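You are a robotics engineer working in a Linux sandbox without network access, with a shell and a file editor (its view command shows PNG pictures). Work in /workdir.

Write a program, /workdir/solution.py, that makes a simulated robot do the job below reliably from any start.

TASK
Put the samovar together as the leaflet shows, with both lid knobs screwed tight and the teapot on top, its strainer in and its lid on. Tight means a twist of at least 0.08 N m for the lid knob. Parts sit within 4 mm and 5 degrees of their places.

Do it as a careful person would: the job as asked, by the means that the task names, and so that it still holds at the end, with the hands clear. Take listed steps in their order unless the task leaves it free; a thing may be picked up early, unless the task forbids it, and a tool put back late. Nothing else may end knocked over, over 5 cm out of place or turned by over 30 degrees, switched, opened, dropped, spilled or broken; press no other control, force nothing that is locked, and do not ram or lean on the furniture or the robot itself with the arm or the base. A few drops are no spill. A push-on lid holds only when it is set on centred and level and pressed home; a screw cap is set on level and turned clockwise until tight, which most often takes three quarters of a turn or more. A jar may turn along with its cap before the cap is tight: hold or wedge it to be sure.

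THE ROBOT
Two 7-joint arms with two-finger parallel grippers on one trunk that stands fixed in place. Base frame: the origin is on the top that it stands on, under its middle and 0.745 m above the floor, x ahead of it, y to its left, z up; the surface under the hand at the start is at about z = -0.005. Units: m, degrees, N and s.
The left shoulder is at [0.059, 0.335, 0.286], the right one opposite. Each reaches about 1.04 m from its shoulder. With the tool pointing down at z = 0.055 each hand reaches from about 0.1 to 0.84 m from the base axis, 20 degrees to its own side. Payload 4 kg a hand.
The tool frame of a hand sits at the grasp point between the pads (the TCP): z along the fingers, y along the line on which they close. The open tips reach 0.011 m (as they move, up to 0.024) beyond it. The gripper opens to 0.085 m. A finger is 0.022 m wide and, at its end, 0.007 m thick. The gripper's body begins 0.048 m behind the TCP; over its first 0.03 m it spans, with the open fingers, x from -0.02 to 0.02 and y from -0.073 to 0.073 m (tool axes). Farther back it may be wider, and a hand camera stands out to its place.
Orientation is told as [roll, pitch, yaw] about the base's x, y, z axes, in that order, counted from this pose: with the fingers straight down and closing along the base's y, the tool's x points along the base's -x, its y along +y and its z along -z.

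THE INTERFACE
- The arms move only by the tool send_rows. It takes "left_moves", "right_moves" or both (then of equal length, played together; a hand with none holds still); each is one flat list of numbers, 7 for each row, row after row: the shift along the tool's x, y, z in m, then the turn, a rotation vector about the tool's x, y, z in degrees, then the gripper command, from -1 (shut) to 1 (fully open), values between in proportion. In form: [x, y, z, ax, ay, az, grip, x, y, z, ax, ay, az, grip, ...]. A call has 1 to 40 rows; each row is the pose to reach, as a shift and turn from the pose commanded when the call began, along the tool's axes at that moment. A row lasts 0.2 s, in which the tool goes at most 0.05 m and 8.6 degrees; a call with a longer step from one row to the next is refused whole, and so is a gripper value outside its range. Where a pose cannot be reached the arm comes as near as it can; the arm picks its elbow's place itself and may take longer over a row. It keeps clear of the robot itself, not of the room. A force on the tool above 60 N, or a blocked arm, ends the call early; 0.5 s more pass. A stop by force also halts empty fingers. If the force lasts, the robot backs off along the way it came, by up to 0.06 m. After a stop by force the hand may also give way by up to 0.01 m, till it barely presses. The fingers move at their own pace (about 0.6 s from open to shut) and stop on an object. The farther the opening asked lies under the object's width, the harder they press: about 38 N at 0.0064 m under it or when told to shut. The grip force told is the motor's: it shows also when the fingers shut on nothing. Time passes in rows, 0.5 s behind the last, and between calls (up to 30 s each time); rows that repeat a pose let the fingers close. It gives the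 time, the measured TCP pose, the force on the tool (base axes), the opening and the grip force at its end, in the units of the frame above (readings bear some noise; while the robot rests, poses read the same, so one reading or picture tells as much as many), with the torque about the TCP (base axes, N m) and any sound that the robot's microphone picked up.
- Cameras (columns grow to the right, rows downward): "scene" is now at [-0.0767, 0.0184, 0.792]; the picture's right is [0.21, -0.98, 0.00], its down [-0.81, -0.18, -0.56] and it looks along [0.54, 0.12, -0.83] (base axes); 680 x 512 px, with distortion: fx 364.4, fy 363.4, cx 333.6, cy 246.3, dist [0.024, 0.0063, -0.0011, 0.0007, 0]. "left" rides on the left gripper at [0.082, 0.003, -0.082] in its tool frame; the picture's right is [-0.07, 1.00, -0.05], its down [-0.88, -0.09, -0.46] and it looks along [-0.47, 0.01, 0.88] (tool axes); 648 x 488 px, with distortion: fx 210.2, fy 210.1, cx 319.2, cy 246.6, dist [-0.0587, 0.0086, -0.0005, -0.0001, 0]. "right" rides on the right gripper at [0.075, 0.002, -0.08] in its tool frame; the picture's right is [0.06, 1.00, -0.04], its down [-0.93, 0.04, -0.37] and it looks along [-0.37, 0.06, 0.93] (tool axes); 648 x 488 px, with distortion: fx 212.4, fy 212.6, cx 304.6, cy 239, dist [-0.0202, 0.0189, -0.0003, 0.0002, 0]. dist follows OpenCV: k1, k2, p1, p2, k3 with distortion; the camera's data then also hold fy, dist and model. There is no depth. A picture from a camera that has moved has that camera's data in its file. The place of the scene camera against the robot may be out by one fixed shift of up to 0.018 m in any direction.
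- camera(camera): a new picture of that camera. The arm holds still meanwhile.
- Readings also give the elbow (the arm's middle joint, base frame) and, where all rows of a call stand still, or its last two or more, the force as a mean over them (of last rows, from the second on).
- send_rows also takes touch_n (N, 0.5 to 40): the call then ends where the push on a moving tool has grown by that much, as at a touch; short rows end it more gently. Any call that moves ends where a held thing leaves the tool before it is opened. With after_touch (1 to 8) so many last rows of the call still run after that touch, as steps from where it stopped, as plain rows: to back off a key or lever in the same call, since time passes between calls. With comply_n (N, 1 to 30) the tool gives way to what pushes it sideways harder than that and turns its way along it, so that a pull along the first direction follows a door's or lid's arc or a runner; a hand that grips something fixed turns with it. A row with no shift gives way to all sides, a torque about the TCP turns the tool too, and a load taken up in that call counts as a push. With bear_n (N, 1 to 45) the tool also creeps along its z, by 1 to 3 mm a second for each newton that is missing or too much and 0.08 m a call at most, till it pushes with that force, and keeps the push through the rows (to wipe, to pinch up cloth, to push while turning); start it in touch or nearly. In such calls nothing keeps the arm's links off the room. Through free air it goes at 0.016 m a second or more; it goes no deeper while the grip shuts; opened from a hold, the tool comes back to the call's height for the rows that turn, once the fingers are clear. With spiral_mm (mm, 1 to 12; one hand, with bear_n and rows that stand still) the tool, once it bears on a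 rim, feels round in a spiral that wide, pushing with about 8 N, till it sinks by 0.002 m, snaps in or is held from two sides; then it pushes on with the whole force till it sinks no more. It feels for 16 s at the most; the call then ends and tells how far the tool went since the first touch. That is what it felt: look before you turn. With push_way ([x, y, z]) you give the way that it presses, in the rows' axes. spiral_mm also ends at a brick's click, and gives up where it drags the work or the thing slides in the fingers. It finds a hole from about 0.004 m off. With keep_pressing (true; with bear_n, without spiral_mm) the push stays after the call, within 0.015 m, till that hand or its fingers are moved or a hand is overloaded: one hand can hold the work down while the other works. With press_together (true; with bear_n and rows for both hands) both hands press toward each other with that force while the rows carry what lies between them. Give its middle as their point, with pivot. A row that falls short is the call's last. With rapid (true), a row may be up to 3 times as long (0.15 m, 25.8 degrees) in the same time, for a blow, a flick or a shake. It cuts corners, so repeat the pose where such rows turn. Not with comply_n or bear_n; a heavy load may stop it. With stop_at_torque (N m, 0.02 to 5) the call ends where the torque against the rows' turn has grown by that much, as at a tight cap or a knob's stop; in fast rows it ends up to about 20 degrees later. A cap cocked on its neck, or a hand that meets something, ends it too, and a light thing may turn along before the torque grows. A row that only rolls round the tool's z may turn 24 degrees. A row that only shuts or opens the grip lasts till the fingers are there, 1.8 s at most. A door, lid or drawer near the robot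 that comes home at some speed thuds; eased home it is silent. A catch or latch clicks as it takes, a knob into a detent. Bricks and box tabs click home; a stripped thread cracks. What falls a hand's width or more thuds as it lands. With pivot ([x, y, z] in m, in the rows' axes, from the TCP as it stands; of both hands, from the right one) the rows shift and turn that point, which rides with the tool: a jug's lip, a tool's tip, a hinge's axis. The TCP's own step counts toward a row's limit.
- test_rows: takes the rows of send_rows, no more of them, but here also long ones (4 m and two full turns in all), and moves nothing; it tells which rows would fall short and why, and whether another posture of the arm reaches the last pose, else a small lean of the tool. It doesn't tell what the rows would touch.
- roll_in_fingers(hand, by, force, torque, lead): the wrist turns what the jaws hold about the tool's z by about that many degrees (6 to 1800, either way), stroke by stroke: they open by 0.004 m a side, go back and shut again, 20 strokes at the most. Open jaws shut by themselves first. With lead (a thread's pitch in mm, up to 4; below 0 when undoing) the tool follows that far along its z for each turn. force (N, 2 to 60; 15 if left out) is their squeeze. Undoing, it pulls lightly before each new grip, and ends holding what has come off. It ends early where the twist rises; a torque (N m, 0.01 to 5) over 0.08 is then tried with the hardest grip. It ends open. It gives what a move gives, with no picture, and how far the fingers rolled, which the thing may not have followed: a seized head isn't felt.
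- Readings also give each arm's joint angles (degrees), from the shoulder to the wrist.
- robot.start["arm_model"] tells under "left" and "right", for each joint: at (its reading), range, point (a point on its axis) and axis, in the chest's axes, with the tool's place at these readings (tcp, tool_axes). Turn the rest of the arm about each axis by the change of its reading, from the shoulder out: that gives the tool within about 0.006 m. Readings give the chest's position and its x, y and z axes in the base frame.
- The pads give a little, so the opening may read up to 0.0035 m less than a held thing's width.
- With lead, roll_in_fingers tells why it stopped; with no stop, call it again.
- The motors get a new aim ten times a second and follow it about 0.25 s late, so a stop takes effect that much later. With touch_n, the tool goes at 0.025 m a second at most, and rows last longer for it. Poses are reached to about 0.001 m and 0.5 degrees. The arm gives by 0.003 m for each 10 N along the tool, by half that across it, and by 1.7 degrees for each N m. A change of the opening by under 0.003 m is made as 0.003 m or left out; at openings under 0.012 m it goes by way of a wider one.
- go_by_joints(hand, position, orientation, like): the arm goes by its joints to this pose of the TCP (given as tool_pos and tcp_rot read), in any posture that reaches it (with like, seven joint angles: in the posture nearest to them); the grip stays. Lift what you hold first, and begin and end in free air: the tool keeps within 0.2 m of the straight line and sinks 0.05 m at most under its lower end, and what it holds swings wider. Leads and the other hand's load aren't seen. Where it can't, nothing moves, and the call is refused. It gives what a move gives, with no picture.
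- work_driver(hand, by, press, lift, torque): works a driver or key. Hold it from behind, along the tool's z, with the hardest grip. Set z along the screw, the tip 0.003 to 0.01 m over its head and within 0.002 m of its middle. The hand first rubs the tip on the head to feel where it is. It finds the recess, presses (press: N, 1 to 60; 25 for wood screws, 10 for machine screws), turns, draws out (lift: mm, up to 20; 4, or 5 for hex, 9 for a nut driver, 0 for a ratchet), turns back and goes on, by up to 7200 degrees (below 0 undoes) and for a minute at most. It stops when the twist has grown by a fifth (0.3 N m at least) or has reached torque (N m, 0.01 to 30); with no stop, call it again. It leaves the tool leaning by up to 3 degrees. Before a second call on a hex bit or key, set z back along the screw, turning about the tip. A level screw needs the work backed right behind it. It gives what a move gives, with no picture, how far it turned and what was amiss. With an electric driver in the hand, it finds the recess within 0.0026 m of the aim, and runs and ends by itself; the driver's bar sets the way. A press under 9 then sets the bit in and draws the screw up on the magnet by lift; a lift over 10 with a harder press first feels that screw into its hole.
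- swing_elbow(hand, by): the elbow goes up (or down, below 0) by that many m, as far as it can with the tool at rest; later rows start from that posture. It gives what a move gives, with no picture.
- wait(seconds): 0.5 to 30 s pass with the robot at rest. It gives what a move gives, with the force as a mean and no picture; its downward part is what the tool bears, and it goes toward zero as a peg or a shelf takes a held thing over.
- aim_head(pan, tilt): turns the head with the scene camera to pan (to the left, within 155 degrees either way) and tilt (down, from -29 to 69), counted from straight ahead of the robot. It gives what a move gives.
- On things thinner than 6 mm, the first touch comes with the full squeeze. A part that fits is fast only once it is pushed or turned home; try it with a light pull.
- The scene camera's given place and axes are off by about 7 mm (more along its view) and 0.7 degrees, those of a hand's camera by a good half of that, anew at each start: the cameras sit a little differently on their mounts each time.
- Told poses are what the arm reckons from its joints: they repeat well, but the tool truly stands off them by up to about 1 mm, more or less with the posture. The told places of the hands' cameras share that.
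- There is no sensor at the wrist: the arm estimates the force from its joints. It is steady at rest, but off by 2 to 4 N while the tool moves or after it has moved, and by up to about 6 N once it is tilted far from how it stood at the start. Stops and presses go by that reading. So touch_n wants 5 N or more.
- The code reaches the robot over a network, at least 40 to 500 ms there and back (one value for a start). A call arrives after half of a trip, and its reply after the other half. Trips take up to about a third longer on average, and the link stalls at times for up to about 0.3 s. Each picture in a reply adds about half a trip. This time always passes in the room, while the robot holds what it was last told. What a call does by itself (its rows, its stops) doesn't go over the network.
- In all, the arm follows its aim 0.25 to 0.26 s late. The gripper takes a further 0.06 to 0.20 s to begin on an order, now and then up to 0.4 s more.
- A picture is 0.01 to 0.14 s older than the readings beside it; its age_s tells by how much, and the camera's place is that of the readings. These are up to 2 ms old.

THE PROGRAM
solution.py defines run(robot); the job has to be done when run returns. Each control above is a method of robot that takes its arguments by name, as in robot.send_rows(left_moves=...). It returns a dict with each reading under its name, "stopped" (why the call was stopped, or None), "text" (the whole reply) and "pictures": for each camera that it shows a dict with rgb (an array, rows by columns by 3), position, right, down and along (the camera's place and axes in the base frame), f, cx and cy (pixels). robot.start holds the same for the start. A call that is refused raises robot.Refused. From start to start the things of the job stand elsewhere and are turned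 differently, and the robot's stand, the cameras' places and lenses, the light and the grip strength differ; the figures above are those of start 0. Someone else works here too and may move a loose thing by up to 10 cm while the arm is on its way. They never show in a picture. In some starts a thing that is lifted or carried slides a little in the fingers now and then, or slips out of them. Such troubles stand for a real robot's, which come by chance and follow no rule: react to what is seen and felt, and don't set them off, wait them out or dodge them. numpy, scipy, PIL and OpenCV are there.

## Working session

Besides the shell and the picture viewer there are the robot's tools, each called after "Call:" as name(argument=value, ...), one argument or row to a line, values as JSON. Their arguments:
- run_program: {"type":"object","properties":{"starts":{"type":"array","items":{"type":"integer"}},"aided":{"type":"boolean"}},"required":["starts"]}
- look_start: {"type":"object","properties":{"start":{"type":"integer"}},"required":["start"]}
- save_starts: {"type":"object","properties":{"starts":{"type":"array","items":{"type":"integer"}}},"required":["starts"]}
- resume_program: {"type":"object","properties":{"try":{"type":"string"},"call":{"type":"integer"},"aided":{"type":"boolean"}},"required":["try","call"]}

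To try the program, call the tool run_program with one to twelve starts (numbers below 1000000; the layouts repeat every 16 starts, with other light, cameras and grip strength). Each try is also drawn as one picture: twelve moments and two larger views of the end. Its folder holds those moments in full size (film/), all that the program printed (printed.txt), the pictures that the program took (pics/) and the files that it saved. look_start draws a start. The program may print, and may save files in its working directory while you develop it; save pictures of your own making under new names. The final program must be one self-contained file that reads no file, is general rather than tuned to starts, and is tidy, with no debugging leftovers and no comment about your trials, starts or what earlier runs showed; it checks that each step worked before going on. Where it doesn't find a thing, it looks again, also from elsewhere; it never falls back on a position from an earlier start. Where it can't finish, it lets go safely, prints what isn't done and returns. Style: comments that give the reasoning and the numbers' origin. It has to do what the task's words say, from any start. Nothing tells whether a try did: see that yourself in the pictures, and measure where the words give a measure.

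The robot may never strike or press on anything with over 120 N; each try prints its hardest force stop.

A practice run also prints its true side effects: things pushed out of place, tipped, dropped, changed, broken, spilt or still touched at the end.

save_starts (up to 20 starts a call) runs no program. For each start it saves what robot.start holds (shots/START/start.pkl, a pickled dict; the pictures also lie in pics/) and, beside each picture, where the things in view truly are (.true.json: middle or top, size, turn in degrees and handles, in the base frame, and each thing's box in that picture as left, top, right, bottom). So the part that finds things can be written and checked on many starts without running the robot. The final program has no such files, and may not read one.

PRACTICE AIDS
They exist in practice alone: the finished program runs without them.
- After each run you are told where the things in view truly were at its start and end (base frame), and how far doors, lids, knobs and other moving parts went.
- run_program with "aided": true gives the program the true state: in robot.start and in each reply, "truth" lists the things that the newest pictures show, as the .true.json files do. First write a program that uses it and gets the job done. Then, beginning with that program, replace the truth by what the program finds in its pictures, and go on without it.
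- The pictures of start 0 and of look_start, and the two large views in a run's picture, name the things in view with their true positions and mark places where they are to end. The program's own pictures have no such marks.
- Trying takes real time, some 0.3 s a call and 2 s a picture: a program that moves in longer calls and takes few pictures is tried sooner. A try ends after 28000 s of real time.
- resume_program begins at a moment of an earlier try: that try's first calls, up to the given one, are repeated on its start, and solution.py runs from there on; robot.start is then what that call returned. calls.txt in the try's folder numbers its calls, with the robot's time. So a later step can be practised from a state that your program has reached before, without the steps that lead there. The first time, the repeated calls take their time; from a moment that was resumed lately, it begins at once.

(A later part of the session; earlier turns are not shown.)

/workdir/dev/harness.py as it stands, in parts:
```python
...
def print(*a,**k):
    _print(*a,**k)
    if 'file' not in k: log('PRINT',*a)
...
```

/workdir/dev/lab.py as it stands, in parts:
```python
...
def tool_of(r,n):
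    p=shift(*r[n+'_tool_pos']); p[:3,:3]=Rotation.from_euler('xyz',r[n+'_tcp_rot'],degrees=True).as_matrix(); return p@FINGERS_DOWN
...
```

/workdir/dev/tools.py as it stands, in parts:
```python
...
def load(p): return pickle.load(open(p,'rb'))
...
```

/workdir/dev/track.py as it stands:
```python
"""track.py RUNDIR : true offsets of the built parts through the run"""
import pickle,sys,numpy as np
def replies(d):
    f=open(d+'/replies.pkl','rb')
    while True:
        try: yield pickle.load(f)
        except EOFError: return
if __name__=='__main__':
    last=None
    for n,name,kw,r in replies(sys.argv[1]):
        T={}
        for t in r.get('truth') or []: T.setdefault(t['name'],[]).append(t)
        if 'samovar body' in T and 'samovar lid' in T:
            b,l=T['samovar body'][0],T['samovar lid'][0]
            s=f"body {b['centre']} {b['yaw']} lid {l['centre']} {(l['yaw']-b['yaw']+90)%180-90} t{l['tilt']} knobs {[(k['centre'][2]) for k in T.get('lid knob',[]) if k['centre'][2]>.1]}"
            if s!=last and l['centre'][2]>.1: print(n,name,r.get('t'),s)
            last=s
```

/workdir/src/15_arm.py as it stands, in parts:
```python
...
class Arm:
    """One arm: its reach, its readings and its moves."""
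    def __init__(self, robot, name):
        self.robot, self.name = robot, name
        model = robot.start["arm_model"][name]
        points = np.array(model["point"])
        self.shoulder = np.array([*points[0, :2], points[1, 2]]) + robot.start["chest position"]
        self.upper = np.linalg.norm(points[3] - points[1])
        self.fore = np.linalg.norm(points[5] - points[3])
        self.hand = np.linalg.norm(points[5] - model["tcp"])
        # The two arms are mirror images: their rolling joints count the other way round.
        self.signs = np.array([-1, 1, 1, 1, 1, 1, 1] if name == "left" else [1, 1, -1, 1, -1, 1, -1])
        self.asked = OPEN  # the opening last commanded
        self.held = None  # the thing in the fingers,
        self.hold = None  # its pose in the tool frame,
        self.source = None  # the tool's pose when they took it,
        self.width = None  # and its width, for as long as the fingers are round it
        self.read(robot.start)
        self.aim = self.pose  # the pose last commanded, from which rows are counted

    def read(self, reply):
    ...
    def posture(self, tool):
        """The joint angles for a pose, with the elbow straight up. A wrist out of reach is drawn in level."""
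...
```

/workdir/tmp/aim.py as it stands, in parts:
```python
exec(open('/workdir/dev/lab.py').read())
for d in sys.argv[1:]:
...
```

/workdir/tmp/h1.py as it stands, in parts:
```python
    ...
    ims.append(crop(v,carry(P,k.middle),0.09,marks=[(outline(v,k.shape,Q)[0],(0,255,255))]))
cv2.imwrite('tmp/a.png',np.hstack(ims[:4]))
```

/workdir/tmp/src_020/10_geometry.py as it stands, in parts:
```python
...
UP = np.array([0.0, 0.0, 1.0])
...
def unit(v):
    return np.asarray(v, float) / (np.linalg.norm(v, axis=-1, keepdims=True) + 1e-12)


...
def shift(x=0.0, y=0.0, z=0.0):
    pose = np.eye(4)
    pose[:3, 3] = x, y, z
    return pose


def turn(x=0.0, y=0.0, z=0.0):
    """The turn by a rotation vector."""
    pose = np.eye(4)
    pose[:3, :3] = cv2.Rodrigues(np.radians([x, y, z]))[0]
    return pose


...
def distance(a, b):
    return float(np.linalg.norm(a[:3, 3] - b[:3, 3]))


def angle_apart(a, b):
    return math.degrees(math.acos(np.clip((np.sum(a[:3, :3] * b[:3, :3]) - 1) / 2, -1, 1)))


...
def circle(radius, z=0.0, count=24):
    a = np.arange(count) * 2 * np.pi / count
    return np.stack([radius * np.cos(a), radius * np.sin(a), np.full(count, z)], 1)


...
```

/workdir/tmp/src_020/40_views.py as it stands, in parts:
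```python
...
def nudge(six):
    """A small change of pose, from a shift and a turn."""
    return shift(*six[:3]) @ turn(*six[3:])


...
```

```bash
cd /workdir && cat runs/022_start215/log.txt | cut -c1-250; cat runs/022_start215/calls.txt | tail -8 | cut -c1-300; python3 - <<'E'
import sys; sys.path.insert(0,'dev')
from track import replies
import numpy as np
np.set_printoptions(precision=3,suppress=True,linewidth=200)
for n,name,kw,r in replies('runs/022_start215'):
    if name=='send_rows' and n>=12:
        h='left' if 'left_moves' in kw else 'right'
        print(n,h,len(kw[h+'_moves'])//7,r['t'],r[h+'_tool_pos'],r[h+'_tcp_rot'],r[h+'_joint angles'],r['stopped'])
        last=r
print(last['text'][:1500])
E
```

```text
  19   46.4 get_bearings  TROUBLE the right arm stopped: the arm fell short like -1.00
  19   46.4 PRINT Trouble: the right arm stopped: the arm fell short.
  19   46.4 recover  ->   
  20   52.5 PRINT Not done: all steps.
  20   52.5 END real 52 s, cpu 2 s
13 30.5 s camera
14 34.0 s send_rows
15 34.2 s camera
16 38.3 s send_rows
17 43.4 s send_rows
18 43.6 s camera
19 46.4 s send_rows
20 52.5 s send_rows
12 left 9 30.3 [0.3571, -0.0057, 0.3242] [-5.0, 37.5, -127.5] [76.4, 34.0, 16.2, 68.9, 22.7, 98.9, -116.0] None
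14 left 13 34.0 [0.3138, 0.138, 0.3413] [0.1, -1.7, 142.7] [39.9, 2.4, 3.2, 97.8, -0.2, 81.6, 0.7] None
16 left 15 38.3 [0.3587, 0.6403, 0.4019] [-0.3, 0.0, -134.8] [-17.5, 18.2, 42.9, 71.1, -12.0, 95.2, 12.6] None
17 right 22 43.4 [0.6339, 0.0346, 0.3255] [-0.1, 34.0, -147.8] [54.2, 31.2, 37.7, 75.9, -30.5, 46.7, 20.8] None
19 right 13 46.4 [0.3997, 0.1978, 0.4016] [-3.3, 35.8, 151.3] [84.6, 54.1, 64.8, 22.5, -15.8, 106.8, -76.3] None
20 right 27 52.5 [0.3592, -0.6401, 0.3999] [0.0, -0.1, 135.0] [-7.3, 22.4, 62.5, 71.7, -19.9, 97.2, 20.3] None
t: 52.5
left_tool_pos: [0.3591, 0.6396, 0.4018]
left_tcp_rot: [-0.4, 0.0, -134.9]
left_force: [-1.1, -0.8, -0.7]
left_ft_torque: [0.04, -0.22, 0.19]
left_gripper_width: 0.0853
left_finger_force: 0.1
left_joint angles: [-17.4, 18.2, 42.8, 71.1, -11.9, 95.1, 12.6]
left_elbow: [0.1869, 0.3771, 0.684]
right_tool_pos: [0.3592, -0.6401, 0.3999]
right_tcp_rot: [0.0, -0.1, 135.0]
right_force: [0.9, 0.0, -1.7]
right_ft_torque: [0.02, -0.07, -0.05]
right_gripper_width: 0.0853
right_finger_force: 0.0
right_joint angles: [-7.3, 22.4, 62.5, 71.7, -19.9, 97.2, 20.3]
right_elbow: [0.223, -0.3597, 0.6732]
right joints allow a turn about the tool's z of: [220.0, -170.0]
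chest position: [0.0001, -0.0, 0.286]
chest axes: [[1.0, -0.0001, 0.0], [0.0001, 1.0, 0.0], [0.0, 0.0, 1.0]]
head pan, tilt: [13.3, 55.2]
```

```bash
cd /workdir && for s in 210 223; do echo "== $s"; grep -n -B6 -A8 "fell short" runs/022_start$s/log.txt | cut -c1-260 | head -60; done
```

```text
== 210
203- 368  906.6 ! send_rows stopped in row 4 (right hand): the held thing left the tool; the commanded pose is now the measured one  
204- 368  906.6 advance teapot lid TROUBLE the right arm stopped: stopped in row 4 (right hand): the held thing left the tool; the commanded pose is now the measured one like -1.00
205- 368  906.6 PRINT Trouble: the right arm stopped: stopped in row 4 (right hand): the held thing left the tool; the commanded pose is now the measured one.
206- 369  907.8 note_fall teapot lid  ->  at [0.3024 0.3985 0.0423] 
207- 369  907.8 recover  ->   
208- 369  907.8 == advance teapot lid
209: 376  920.9 seek teapot lid TROUBLE the right arm stopped: the arm fell short like -1.00
210: 376  920.9 advance teapot lid TROUBLE the right arm stopped: the arm fell short like -1.00
211: 376  920.9 PRINT Trouble: the right arm stopped: the arm fell short.
212- 376  920.9 recover  ->   
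213- 376  920.9 == advance teapot lid
214- 386  940.3 seek teapot lid ->  err[ 1.5  0.  -0. ] tilt 138.0/140 like 0.23 
215- 391  960.3 study left teapot lid ->  err[0.2 0.2 0.2] tilt 138.4/140 like 0.78 
216- 391  960.3 prepare teapot lid TROUBLE no hand can take the teapot lid where it lies like 0.42
217- 391  960.3 advance teapot lid TROUBLE no hand can take the teapot lid where it lies like 0.42
218- 391  960.3 PRINT Trouble: no hand can take the teapot lid where it lies.
219- 391  960.3 recover  ->   
== 223
19-  69  201.8 still_there tap handle True 2.4 mm like 0.52
20-  71  205.2 still_there tap handle False 11.6 mm like 0.45
21-  71  205.2 advance tap handle TROUBLE the tap handle is not where it was like 0.52
22-  71  205.2 PRINT Trouble: the tap handle is not where it was.
23-  73  207.9 recover  ->   
24-  73  207.9 == advance tap handle
25:  74  209.9 seek tap handle TROUBLE the right arm stopped: the arm fell short like -1.00
26:  74  209.9 advance tap handle TROUBLE the right arm stopped: the arm fell short like -1.00
27:  74  209.9 PRINT Trouble: the right arm stopped: the arm fell short.
28-  74  209.9 recover  ->   
29-  74  209.9 == advance tap handle
30-  84  226.7 seek tap handle ->  err[ 0.7 -0.2 -0.2] tilt 0.4/0 yaw 0.0 like 0.40 [6s]
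31-  90  241.8 level body    -> True err[-0.7  0.4 -0.8] tilt 0.0/0 yaw -0.5 like 0.68 
32-  90  241.8 study_seat right tap handle ->  base err[-0.8  1.  -1.7] tilt 0.0/0 yaw -0.5 
33-  94  247.7 study right tap handle ->  err[-0.4 -0.3  0.7] tilt 0.1/0 yaw -0.1 like 0.75 
34-  94  247.7 prepare tap handle -> plan(103 right grasp(w0.006 tilt 0) to [0.469 0.014 0.078] tilt 0) True  
35-  96  251.1 still_there tap handle True 0.8 mm like 0.80
```

```bash
cd /workdir && export OMP_NUM_THREADS=1 OPENBLAS_NUM_THREADS=1 && cat > tmp/short.py <<'E'
exec(open('/workdir/dev/lab.py').read())
import glob
rows_all=[]
for d in sys.argv[1:]:
    last={}; lastr=None
    for n,name,kw,r in replies(d):
        if name=='send_rows':
            h='left' if 'left_moves' in kw else 'right'
            rows=np.reshape(kw[h+'_moves'],(-1,7))
            goal=last[h]@nudge(rows[-1,:6]); now=tool_of(r,h)
            e=distance(goal,now)
            if e>0.006 and not r['stopped']:
                print(d[-8:],n,h,len(rows),'dt %.1f'%(r['t']-lastt),'miss',((now-goal)[:3,3]*1000).round(1),'ang %.1f'%angle_apart(goal,now),'way %.2f turn %.0f'%(distance(last[h],goal),angle_apart(last[h],goal)),'q0',lastr[h+'_joint angles'],'q',r[h+'_joint angles'],[k for k in r if 'short' in k or 'reach' in k or 'note' in k])
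                if e>0.012: print(r['text'][-700:]) if 'short' in r['text'] or 'near' in r['text'] else None
        if 'left_tool_pos' in r:
            last={h:tool_of(r,h) for h in ('left','right')}; lastt=r['t']; lastr=r
E
python3 tmp/short.py runs/022_start*
```

```text
start208 250 right 5 dt 2.4 miss [ 3.8 -2.6  5.4] ang 0.8 way 0.01 turn 0 q0 [-12.7, 84.2, -59.3, 63.6, 0.7, 52.7, 99.0] q [-12.7, 85.2, -59.2, 62.8, 1.0, 52.9, 100.2] []
start208 254 right 6 dt 2.1 miss [-3.4  0.7 -8.8] ang 1.1 way 0.06 turn 0 q0 [-12.4, 85.6, -59.2, 64.2, 1.1, 51.1, 100.6] q [-16.9, 83.9, -59.6, 63.6, 0.9, 57.0, 100.6] []
start210 376 right 16 dt 2.5 miss [134.7 123.6  81.2] ang 59.7 way 0.23 turn 81 q0 [36.5, 29.4, -55.4, 87.6, 42.1, 45.2, -31.6] q [68.2, 34.0, -43.3, 55.1, 44.0, 82.4, -52.1] ['right hand out of reach, approached as far as the arm can']
16.3, 7.5, 70.1, -2.2, 93.7, 3.2]
left_elbow: [0.1458, 0.412, 0.689]
right_tool_pos: [0.1688, 0.2876, 0.4063]
right_tcp_rot: [0.9, 26.4, -129.3]
right_force: [-0.8, -0.6, -0.1]
right_ft_torque: [0.12, -0.2, -0.27]
right_gripper_width: 0.0852
right_finger_force: 0.0
right_joint angles: [68.2, 34.0, -43.3, 55.1, 44.0, 82.4, -52.1]
right_elbow: [0.1529, -0.1171, 0.637]
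right hand out of reach, approached as far as the arm can: row 5 (row 5: the arm would meet the other arm; short by 0.016 m and 5.0 degrees)
right joints allow a turn about the tool's z of: [0.0, -30.0]
chest position: [-0.0, 0.0, 0.2859]
chest axes: [[1.0, 0.0, 0.0], [0.0, 1.0, 0.0], [0.0, 0.0, 1.0]]
head pan, tilt: [-1.3, 66.6]
start214 322 left 9 dt 3.3 miss [5.5 3.2 0.1] ang 2.8 way 0.14 turn 67 q0 [66.7, 34.8, 21.2, 53.6, -1.8, 94.0, -142.6] q [87.0, 49.1, 16.1, 39.1, 22.2, 107.2, -105.1] ['left hand out of reach, approached as far as the arm can']
start215 19 right 13 dt 3.0 miss [60.2 51.2 76.3] ang 14.8 way 0.31 turn 72 q0 [54.2, 31.2, 37.7, 75.9, -30.5, 46.7, 20.8] q [84.6, 54.1, 64.8, 22.5, -15.8, 106.8, -76.3] ['right hand out of reach, approached as far as the arm can']
, 42.9, 71.1, -11.9, 95.1, 12.6]
left_elbow: [0.1869, 0.3771, 0.684]
right_tool_pos: [0.3997, 0.1978, 0.4016]
right_tcp_rot: [-3.3, 35.8, 151.3]
right_force: [1.9, 0.6, -1.4]
right_ft_torque: [-0.04, -0.02, 0.0]
right_gripper_width: 0.0853
right_finger_force: 0.1
right_joint angles: [84.6, 54.1, 64.8, 22.5, -15.8, 106.8, -76.3]
right_elbow: [0.102, 0.012, 0.528]
right hand out of reach, approached as far as the arm can: row 9 (row 9: the arm would meet the other arm; short by 0.009 m and 2.0 degrees)
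right joints allow a turn about the tool's z of: [60.0, -260.0]
chest position: [0.0001, -0.0, 0.286]
chest axes: [[1.0, 0.0, 0.0], [0.0, 1.0, 0.0], [0.0, 0.0, 1.0]]
head pan, tilt: [13.3, 55.2]
start218 261 right 4 dt 1.4 miss [-3.7  0.9 -9.6] ang 1.3 way 0.05 turn 0 q0 [-18.8, 84.9, -54.2, 59.4, -3.0, 61.8, 107.8] q [-19.3, 81.7, -55.0, 61.0, -4.0, 63.2, 104.8] []
start222 289 left 15 dt 4.5 miss [2.4 0.7 9. ] ang 1.2 way 0.00 turn 114 q0 [55.2, 44.7, 21.6, 61.3, -14.6, 90.1, 4.9] q [42.2, 43.5, -6.9, 60.4, 3.3, 88.9, 106.7] []
start222 291 left 20 dt 4.6 miss [-3.5 -0.9 -9. ] ang 0.8 way 0.00 turn 155 q0 [42.0, 43.4, -7.1, 60.6, 3.3, 88.7, 106.9] q [59.6, 45.5, 30.3, 62.2, -19.4, 90.6, -32.6] []
start222 372 left 8 dt 2.3 miss [ 5.8  0.9 14.8] ang 3.3 way 0.24 turn 24 q0 [47.0, 54.0, 42.9, 71.6, -36.3, 67.9, 14.9] q [70.9, 34.7, 44.6, 78.2, -25.4, 74.0, 15.3] []
start222 374 left 4 dt 1.5 miss [ -4.5  -1.3 -14.4] ang 3.1 way 0.05 turn 0 q0 [70.7, 34.7, 44.5, 78.1, -25.5, 74.2, 15.4] q [69.0, 35.2, 43.5, 70.7, -24.0, 83.1, 13.9] []
start222 380 left 3 dt 1.3 miss [ 5.6 -1.3 14.7] ang 4.1 way 0.08 turn 5 q0 [48.4, 47.6, 45.7, 71.5, -34.6, 69.3, 14.1] q [48.7, 51.9, 43.9, 76.0, -38.0, 62.3, 17.1] []
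start222 382 left 4 dt 1.5 miss [ -0.5  -0.1 -10.8] ang 3.0 way 0.05 turn 0 q0 [48.3, 52.4, 43.6, 75.5, -38.0, 62.9, 17.2] q [46.8, 51.6, 43.8, 69.0, -35.1, 71.7, 14.2] []
start223 74 right 8 dt 2.0 miss [ 43.   -6.3 -49.7] ang 9.3 way 0.27 turn 38 q0 [40.4, 47.6, -21.2, 72.0, 17.3, 63.8, -85.1] q [76.7, 49.4, -7.6, 44.4, 32.6, 101.8, -103.1] ['right hand out of reach, approached as far as the arm can']
.0, 33.5, 71.0, -9.4, 94.5, 10.1]
left_elbow: [0.1741, 0.3858, 0.687]
right_tool_pos: [0.2997, 0.1926, 0.2752]
right_tcp_rot: [8.9, 29.6, 159.3]
right_force: [0.0, -1.5, 0.1]
right_ft_torque: [0.08, 0.02, 0.09]
right_gripper_width: 0.0851
right_finger_force: 0.1
right_joint angles: [76.7, 49.4, -7.6, 44.4, 32.6, 101.8, -103.1]
right_elbow: [0.139, -0.0212, 0.56]
right hand out of reach, approached as far as the arm can: row 6 (row 6: the arm would meet the other arm; short by 0.015 m and 2.0 degrees)
right joints allow a turn about the tool's z of: [70.0, -290.0]
chest position: [0.0001, 0.0, 0.2859]
chest axes: [[1.0, 0.0, 0.0], [0.0, 1.0, 0.0], [0.0, 0.0, 1.0]]
head pan, tilt: [-4.3, 61.6]
start223 79 right 12 dt 3.8 miss [ 5.8 -2.6 -0.6] ang 3.2 way 0.21 turn 81 q0 [4.6, -7.3, -40.2, 118.5, -14.1, 33.4, 14.5] q [81.1, 49.3, -14.0, 39.5, 42.9, 110.7, -108.5] ['right hand out of reach, approached as far as the arm can']
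```

```bash
cd /workdir && awk '$1>=236 && $1<=262' runs/022_start208/log.txt | cut -c1-220; python3 - <<'E'
import sys; sys.path.insert(0,'dev')
from track import replies
import numpy as np
for s in (208,218):
  last=None
  for n,name,kw,r in replies(f'runs/022_start{s}'):
    for t in r.get('truth') or []:
        if 'leaflet' in t['name']:
            k=(t['centre'],t['yaw'],t['tilt'])
            if k!=last: print(s,n,name,k,t['size'], r.get('right_elbow'), r.get('right_tool_pos'), r.get('right_tcp_rot'), r.get('right_force'))
            last=k
    if (s==208 and 244<=n<=256 or s==218 and 255<=n<=263) and 'right_elbow' in r: print('   ',n,r.get('right_elbow'), r.get('right_tool_pos'), r.get('right_tcp_rot'), r.get('right_force'), r['right_joint angles'])
E
```

```text
 239  577.5 study right lid knob ->  err[0.7 0.8 1.1] tilt 90.0/90 like 0.81 
 239  577.5 prepare lid knob -> plan(200 right grasp(w0.025 tilt 60) to [0.595 0.051 0.004] tilt 0) False  
 241  583.7 still_there lid knob True 1.4 mm like 0.91
 243  587.7 still_there lid knob True 0.9 mm like 0.88
 244  590.0 close_on right lid knob grasp(w0.025 tilt 60) ->  0.0248 q[-2 69 10 48 12 85 43] F[ 0.6 -1.1 -0.5] 
 245  590.0 REF right lid knob [[-0.0,-0.5,0.86603,-0.0168],[-1.0,0.0,0.0,-0.0],[-0.0,-0.86603,-0.5,0.02871],[0.0,0.0,0.0,1.0]]
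 249  599.1 check_hold right ->  err[ 0.  -1.2  0.9] tilt 0.5/1 like 0.90 moved [ 0.5 -0.2  0.3] [0.  0.1 0.1] 
 252  604.2 lower right  0.0030 -> 0.0044 off [-0.9  1.9] q[ -12   86   59   64   -1   52 -100] F[ 2.1  1.  -2.7] 
 254  607.8 == advance lid knob
 260  619.6 level body    -> True err[-0.2  0.6  0.2] tilt 0.0/0 yaw -0.4 like 0.66 
 260  619.6 level tap handle    -> True err[ 0.8 -0.   1.2] tilt 0.0/0 yaw 0.4 like 0.65 
 260  619.6 level lid    -> True err[0.  0.4 0.2] tilt 0.0/0 yaw -0.3 like 0.67 
 260  619.6 level lid knob    -> True err[0.1 0.  0.2] tilt 0.0/0 like 0.64 
 260  619.6 study_seat right lid knob ->  base err[-0.4 -0.2 -0.3] tilt 0.0/0 yaw 0.2 
208 0 start ([0.47, -0.428, 0.128], 136.0, 0) [0.42, 0.193, 0.265] [0.121, -0.317, 0.7019] [0.3588, -0.1132, 0.3633] [0.0, 0.0, 0.0] [0.0, 0.0, 0.0]
208 120 send_rows ([0.471, -0.428, 0.128], 136.0, 0) [0.42, 0.193, 0.265] [0.4611, -0.431, 0.3629] [0.6357, -0.0368, 0.0622] [0.4, 60.2, -74.7] [2.8, 0.5, -2.1]
    244 [0.4511, -0.3522, 0.4388] [0.6188, -0.2123, 0.0336] [0.2, -30.0, 136.5] [0.6, -1.1, -0.5] [-2.5, 68.8, -9.8, 48.0, -11.9, 85.1, -43.0]
    246 [0.441, -0.3519, 0.462] [0.6195, -0.2126, 0.0789] [0.1, -29.9, 136.5] [0.3, 0.2, -0.5] [-2.5, 65.4, -9.9, 46.9, -12.3, 89.3, -44.3]
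    247 [0.4541, -0.4321, 0.3931] [0.5991, 0.0333, 0.1412] [-3.8, 59.7, -79.0] [1.1, 1.2, -1.5] [-13.3, 76.1, -60.9, 64.6, -1.9, 57.0, 91.6]
    248 [0.466, -0.43, 0.334] [0.6024, 0.0335, 0.0537] [0.7, 59.5, -74.7] [1.9, 1.0, -0.6] [-12.7, 84.2, -59.3, 63.6, 0.7, 52.7, 99.0]
    250 [0.4669, -0.4301, 0.3269] [0.6049, 0.0316, 0.0453] [1.9, 59.4, -73.4] [1.4, 0.5, -2.2] [-12.7, 85.2, -59.2, 62.8, 1.0, 52.9, 100.2]
    251 [0.4669, -0.4301, 0.3269] [0.5989, 0.036, 0.0429] [1.7, 59.4, -73.5] [2.7, 1.0, -1.4] [-12.7, 85.2, -59.2, 64.1, 1.0, 51.6, 100.1]
    252 [0.4681, -0.428, 0.323] [0.5986, 0.0371, 0.0375] [1.9, 59.3, -73.2] [2.1, 1.0, -2.7] [-12.4, 85.6, -59.0, 63.8, 1.2, 51.5, 100.5]
    253 [0.467, -0.4281, 0.3231] [0.5971, 0.0389, 0.0382] [2.2, 59.4, -72.9] [2.6, 2.0, -1.9] [-12.4, 85.6, -59.2, 64.2, 1.1, 51.1, 100.6]
    254 [0.4569, -0.4601, 0.3359] [0.6067, -0.0104, 0.0599] [0.3, 60.0, -74.7] [1.3, 1.6, -0.9] [-16.9, 83.9, -59.6, 63.6, 0.9, 57.0, 100.6]
208 255 send_rows ([0.468, -0.451, 0.128], 131.0, 0) [0.42, 0.193, 0.265] [0.2718, -0.3059, 0.6479] [0.4525, -0.0743, 0.2294] [-0.2, -0.1, -89.9] [0.9, 0.0, 0.7]
    255 [0.2718, -0.3059, 0.6479] [0.4525, -0.0743, 0.2294] [-0.2, -0.1, -89.9] [0.9, 0.0, 0.7] [8.2, 31.0, -39.4, 87.1, 20.4, 69.4, 39.3]
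218 0 start ([0.436, -0.464, 0.123], 142.0, 0) [0.42, 0.193, 0.265] [0.201, -0.3429, 0.682] [0.4353, -0.1481, 0.2977] [0.0, 0.1, 0.1] [0.0, 0.0, 0.0]
218 255 send_rows ([0.435, -0.464, 0.123], 142.0, 0) [0.42, 0.193, 0.265] [0.4519, -0.4731, 0.3389] [0.6223, -0.0579, 0.0522] [1.2, 59.9, -73.8] [1.8, -1.0, 1.0]
    255 [0.4519, -0.4731, 0.3389] [0.6223, -0.0579, 0.0522] [1.2, 59.9, -73.8] [1.8, -1.0, 1.0] [-18.9, 83.5, -54.7, 59.6, -3.5, 62.8, 106.4]
218 257 send_rows ([0.434, -0.464, 0.123], 142.0, 0) [0.42, 0.193, 0.265] [0.4531, -0.4719, 0.332] [0.6217, -0.0578, 0.0404] [1.7, 59.6, -73.2] [1.6, -1.4, 1.3]
    257 [0.4531, -0.4719, 0.332] [0.6217, -0.0578, 0.0404] [1.7, 59.6, -73.2] [1.6, -1.4, 1.3] [-18.8, 84.3, -54.4, 59.6, -3.2, 62.1, 107.3]
    258 [0.453, -0.4729, 0.3318] [0.6205, -0.0573, 0.0391] [1.7, 59.6, -73.2] [1.4, -1.4, 0.7] [-18.8, 84.4, -54.3, 59.8, -3.1, 62.0, 107.4]
    259 [0.454, -0.4718, 0.328] [0.6223, -0.0583, 0.0342] [2.0, 59.4, -73.1] [1.5, -1.1, 1.1] [-18.8, 84.9, -54.2, 59.4, -3.0, 61.8, 107.8]
    260 [0.454, -0.4718, 0.328] [0.6222, -0.0583, 0.034] [2.0, 59.5, -73.1] [1.4, -1.1, 1.0] [-18.8, 84.9, -54.2, 59.4, -3.0, 61.8, 107.8]
218 261 send_rows ([0.436, -0.464, 0.123], 142.0, 0) [0.42, 0.193, 0.265] [0.4501, -0.4749, 0.3519] [0.6177, -0.0572, 0.0694] [-0.3, 60.1, -75.1] [1.9, -2.0, -0.8]
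    261 [0.4501, -0.4749, 0.3519] [0.6177, -0.0572, 0.0694] [-0.3, 60.1, -75.1] [1.9, -2.0, -0.8] [-19.3, 81.7, -55.0, 61.0, -4.0, 63.2, 104.8]
    262 [0.4089, -0.3869, 0.513] [0.5831, -0.2768, 0.1164] [-5.8, -30.9, 144.8] [0.8, -1.0, 0.5] [-8.4, 57.4, -6.2, 58.0, -15.3, 88.8, -29.2]
    263 [0.425, -0.3851, 0.4889] [0.5815, -0.2888, 0.0578] [-0.1, -30.2, 135.8] [1.5, -1.4, 0.9] [-7.7, 61.2, -3.5, 60.3, -15.5, 83.0, -33.6]
218 279 send_rows ([0.435, -0.464, 0.123], 142.0, 0) [0.42, 0.193, 0.265] [0.4528, -0.47, 0.343] [0.6224, -0.0589, 0.0491] [0.6, 59.7, -74.5] [2.0, -1.7, 0.6]
218 281 send_rows ([0.434, -0.464, 0.123], 142.0, 0) [0.42, 0.193, 0.265] [0.454, -0.4691, 0.3369] [0.6227, -0.0591, 0.039] [1.2, 59.4, -74.0] [2.1, -1.8, 0.8]
218 285 send_rows ([0.432, -0.474, 0.127], 142.0, 3) [0.42, 0.193, 0.265] [0.444, -0.4908, 0.345] [0.6323, -0.1075, 0.0585] [0.2, 59.7, -74.7] [1.6, -1.5, 0.5]
218 286 send_rows ([0.435, -0.47, 0.123], 142.0, 0) [0.42, 0.193, 0.265] [0.228, -0.328, 0.671] [0.4317, -0.1326, 0.2256] [-0.2, -0.2, -90.0] [0.0, -1.2, 0.5]
```

View /workdir/runs/022_start208/film.png

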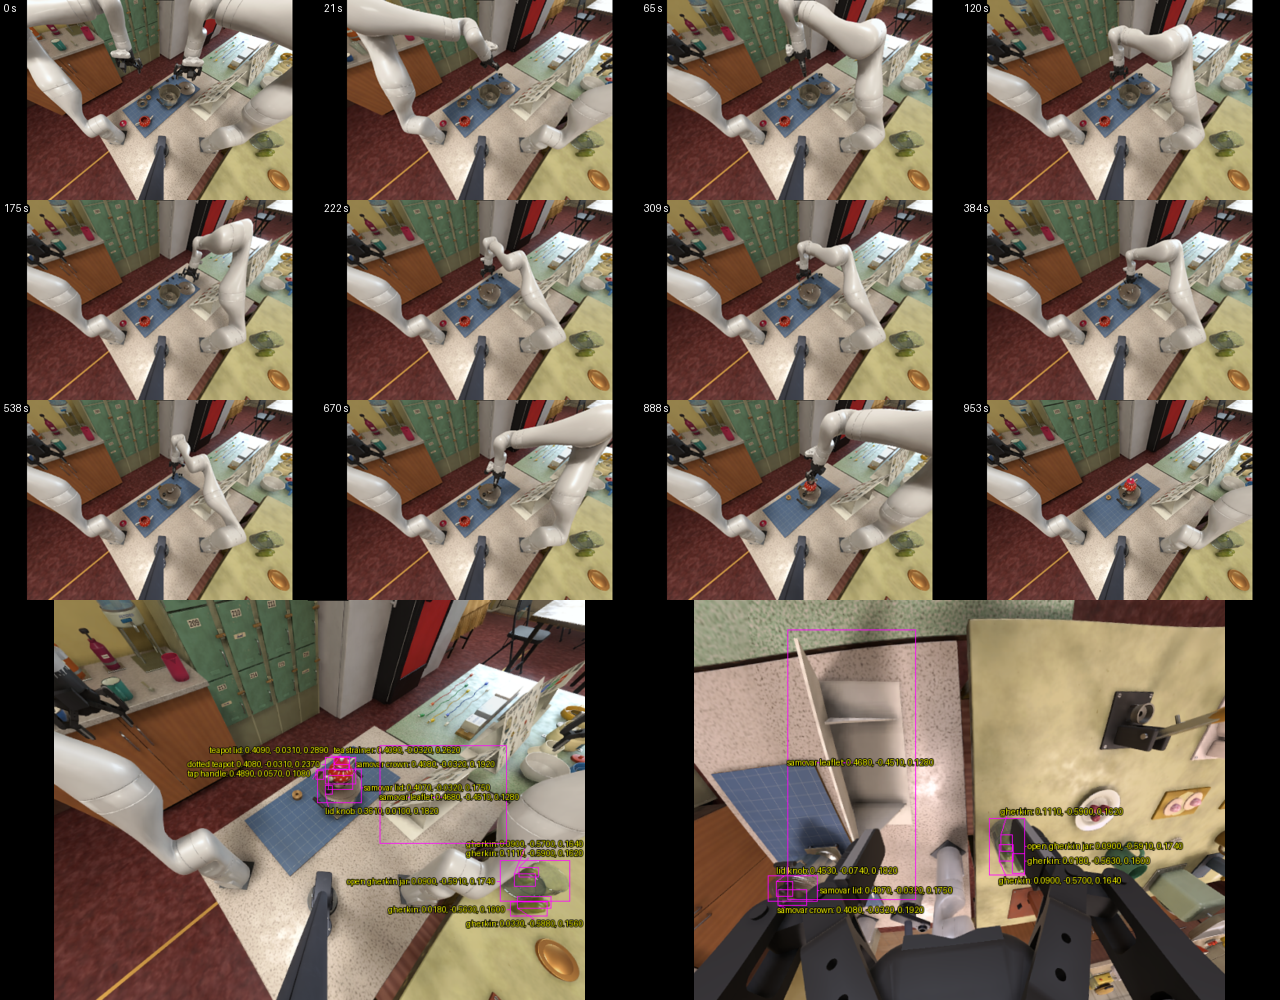

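```bash
cd /workdir && export OMP_NUM_THREADS=1 OPENBLAS_NUM_THREADS=1 && cat > tmp/elbow_data.py <<'E'
exec(open('/workdir/dev/lab.py').read())
out=[]
for d in sorted(glob.glob('runs/02[012]_*')):
    arms=None; prev=None
    for n,name,kw,r in replies(d):
        if name=='start':
            rob=types.SimpleNamespace(start=r); arms={h:Arm(rob,h) for h in ('left','right')}; q0={h:np.array(r[h+'_joint angles']) for h in arms}
        if name=='send_rows':
            h='left' if 'left_moves' in kw else 'right'; a=arms[h]; T=tool_of(r,h)
            out.append(dict(run=d[-8:],n=n,h=h,q=np.array(r[h+'_joint angles'])*a.signs,qp=np.array(prev[h+'_joint angles'])*a.signs,up=a.posture(T),T=T,Tp=tool_of(prev,h),elbow=np.array(r[h+'_elbow']),dt=r['t']-prev['t'],q0=q0[h]*a.signs,sh=a.shoulder,rows=len(kw[h+'_moves'])//7))
        if 'left_tool_pos' in r: prev=r
pickle.dump((out,(a.upper,a.fore,a.hand),r and rob.start['arm_model']),open('tmp/elbow.pkl','wb')); print(len(out),a.upper,a.fore,a.hand)
print(rob.start['arm_model']['right']['range'])
E
python3 tmp/elbow_data.py
cat > tmp/elbow_fit.py <<'E'
exec(open('/workdir/dev/lab.py').read())
D,(U,F,H),_=pickle.load(open('tmp/elbow.pkl','rb'))
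def frames(q):
    P=np.eye(4); ax=[]
    for k,(axis,l) in enumerate(zip('zyzyzyz',(0,0,U,0,F,0,H))):
        P=P@shift(z=l)@turn(**{axis:q[k]}); ax.append((P[:3,3].copy(),P[:3,'xyz'.index(axis)].copy()))
    return ax,P
def null(q):
    ax,P=frames(q); J=np.array([[*np.cross(a,P[:3,3]-p),*a] for p,a in ax]).T
    n=np.linalg.svd(J)[2][-1]; return n*np.sign(n[2])
def swivel(d):
    w=d['T'][:3,3]-H*d['T'][:3,2]-d['sh']; u=unit(w); e=d['elbow']-d['sh']; e=e-u*(e@u); up=unit(UP-u*u[2])
    return math.degrees(math.atan2(np.cross(up,e)@u,up@e))
for d in D: d['sw']=swivel(d); d['null']=null(d['q'])
pickle.dump(D,open('tmp/elbow2.pkl','wb'))
still=[d for d in D if distance(d['T'],d['Tp'])<0.003 and angle_apart(d['T'],d['Tp'])<1]
print(len(still),'still; drift of q3',np.percentile([abs(d['q'][2]-d['qp'][2]) for d in still],[50,90,99,100]))
for h in ('left','right'):
    S=[d for d in D if d['h']==h and d['up'][1]>35]
    X=np.array([[*(d['null']*d['q']),*d['null']] for d in S])
    y=-X[:,2]; A=np.delete(X,[2,3,10],1)
    c,*_=np.linalg.lstsq(A,y,rcond=None); print(h,len(S),'w',c[:5],'wq',c[5:],'rms',np.std(y),np.std(y-A@c))
    print(np.percentile([d['sw'] for d in S],[0,1,10,50,90,99,100]))
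E
python3 tmp/elbow_fit.py
```

```text
4262 0.4208465991308472 0.3144483582402681 0.30950001615508843
[[-175.0, 175.0], [-126.0, 126.0], [-175.0, 175.0], [2.0, 145.0], [-175.0, 175.0], [-117.0, 117.0], [-175.0, 175.0]]
961 still; drift of q3 [0.  0.1 0.3 0.8]
left 747 w [ 0.0765  0.2128 -0.4203 -0.2284  0.0305] wq [  39.1968 -180.4604   23.7372   18.6878   65.9232   14.666 ] rms 17.40376276093118 3.1711242701294506
[-75.5598 -65.875  -37.8065  -8.0147  20.4137  37.3966  62.4261]
right 1279 w [ 0.0876  0.5562 -0.4146 -0.0634  0.0026] wq [ -19.6838 -190.8207   -4.1698   -4.1416   42.5203  -12.1594] rms 15.090166352749478 3.207948797896654
[-56.686  -48.6338 -16.3722   6.7034  34.6025  61.1865  66.4665]
```

```bash
cd /workdir && export OMP_NUM_THREADS=1 OPENBLAS_NUM_THREADS=1 && cat > tmp/elbow_plot.py <<'E'
exec(open('/workdir/dev/lab.py').read())
D=pickle.load(open('tmp/elbow2.pkl','rb'))
try:
    import matplotlib; matplotlib.use('Agg'); import matplotlib.pyplot as plt; have=True
except Exception as e: have=False; print(e)
S=[d for d in D if d['up'][1]>20]
im=np.full((900,1400,3),255,np.uint8)
def panel(ix,iy,xs,ys,cs,xr,yr,title):
    ox,oy=ix*460+20,iy*440+20
    cv2.rectangle(im,(ox,oy),(ox+420,oy+400),(0,0,0)); cv2.putText(im,title+f' x{xr} y{yr}',(ox,oy-4),0,0.45,(0,0,0))
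    cv2.line(im,(ox,oy+200),(ox+420,oy+200),(200,200,200)); cv2.line(im,(ox+210,oy),(ox+210,oy+400),(200,200,200))
    for x,y,c in zip(xs,ys,cs): cv2.circle(im,(int(ox+420*(x-xr[0])/(xr[1]-xr[0])),int(oy+400-400*(y-yr[0])/(yr[1]-yr[0]))),2,c,-1)
cs=[(255,0,0) if d['h']=='left' else (0,0,255) for d in S]
sw=[d['sw'] for d in S]
for k,(j,xr) in enumerate([(0,(-120,120)),(1,(0,100)),(3,(0,150)),(4,(-130,130)),(5,(0,120)),(6,(-180,180))]):
    panel(k%3,k//3,[d['up'][j] for d in S],sw,cs,xr,(-80,80),f'swivel vs up[{j}]')
cv2.imwrite('tmp/a.png',im)
E
python3 tmp/elbow_plot.py
```

```text
No module named 'matplotlib'
```

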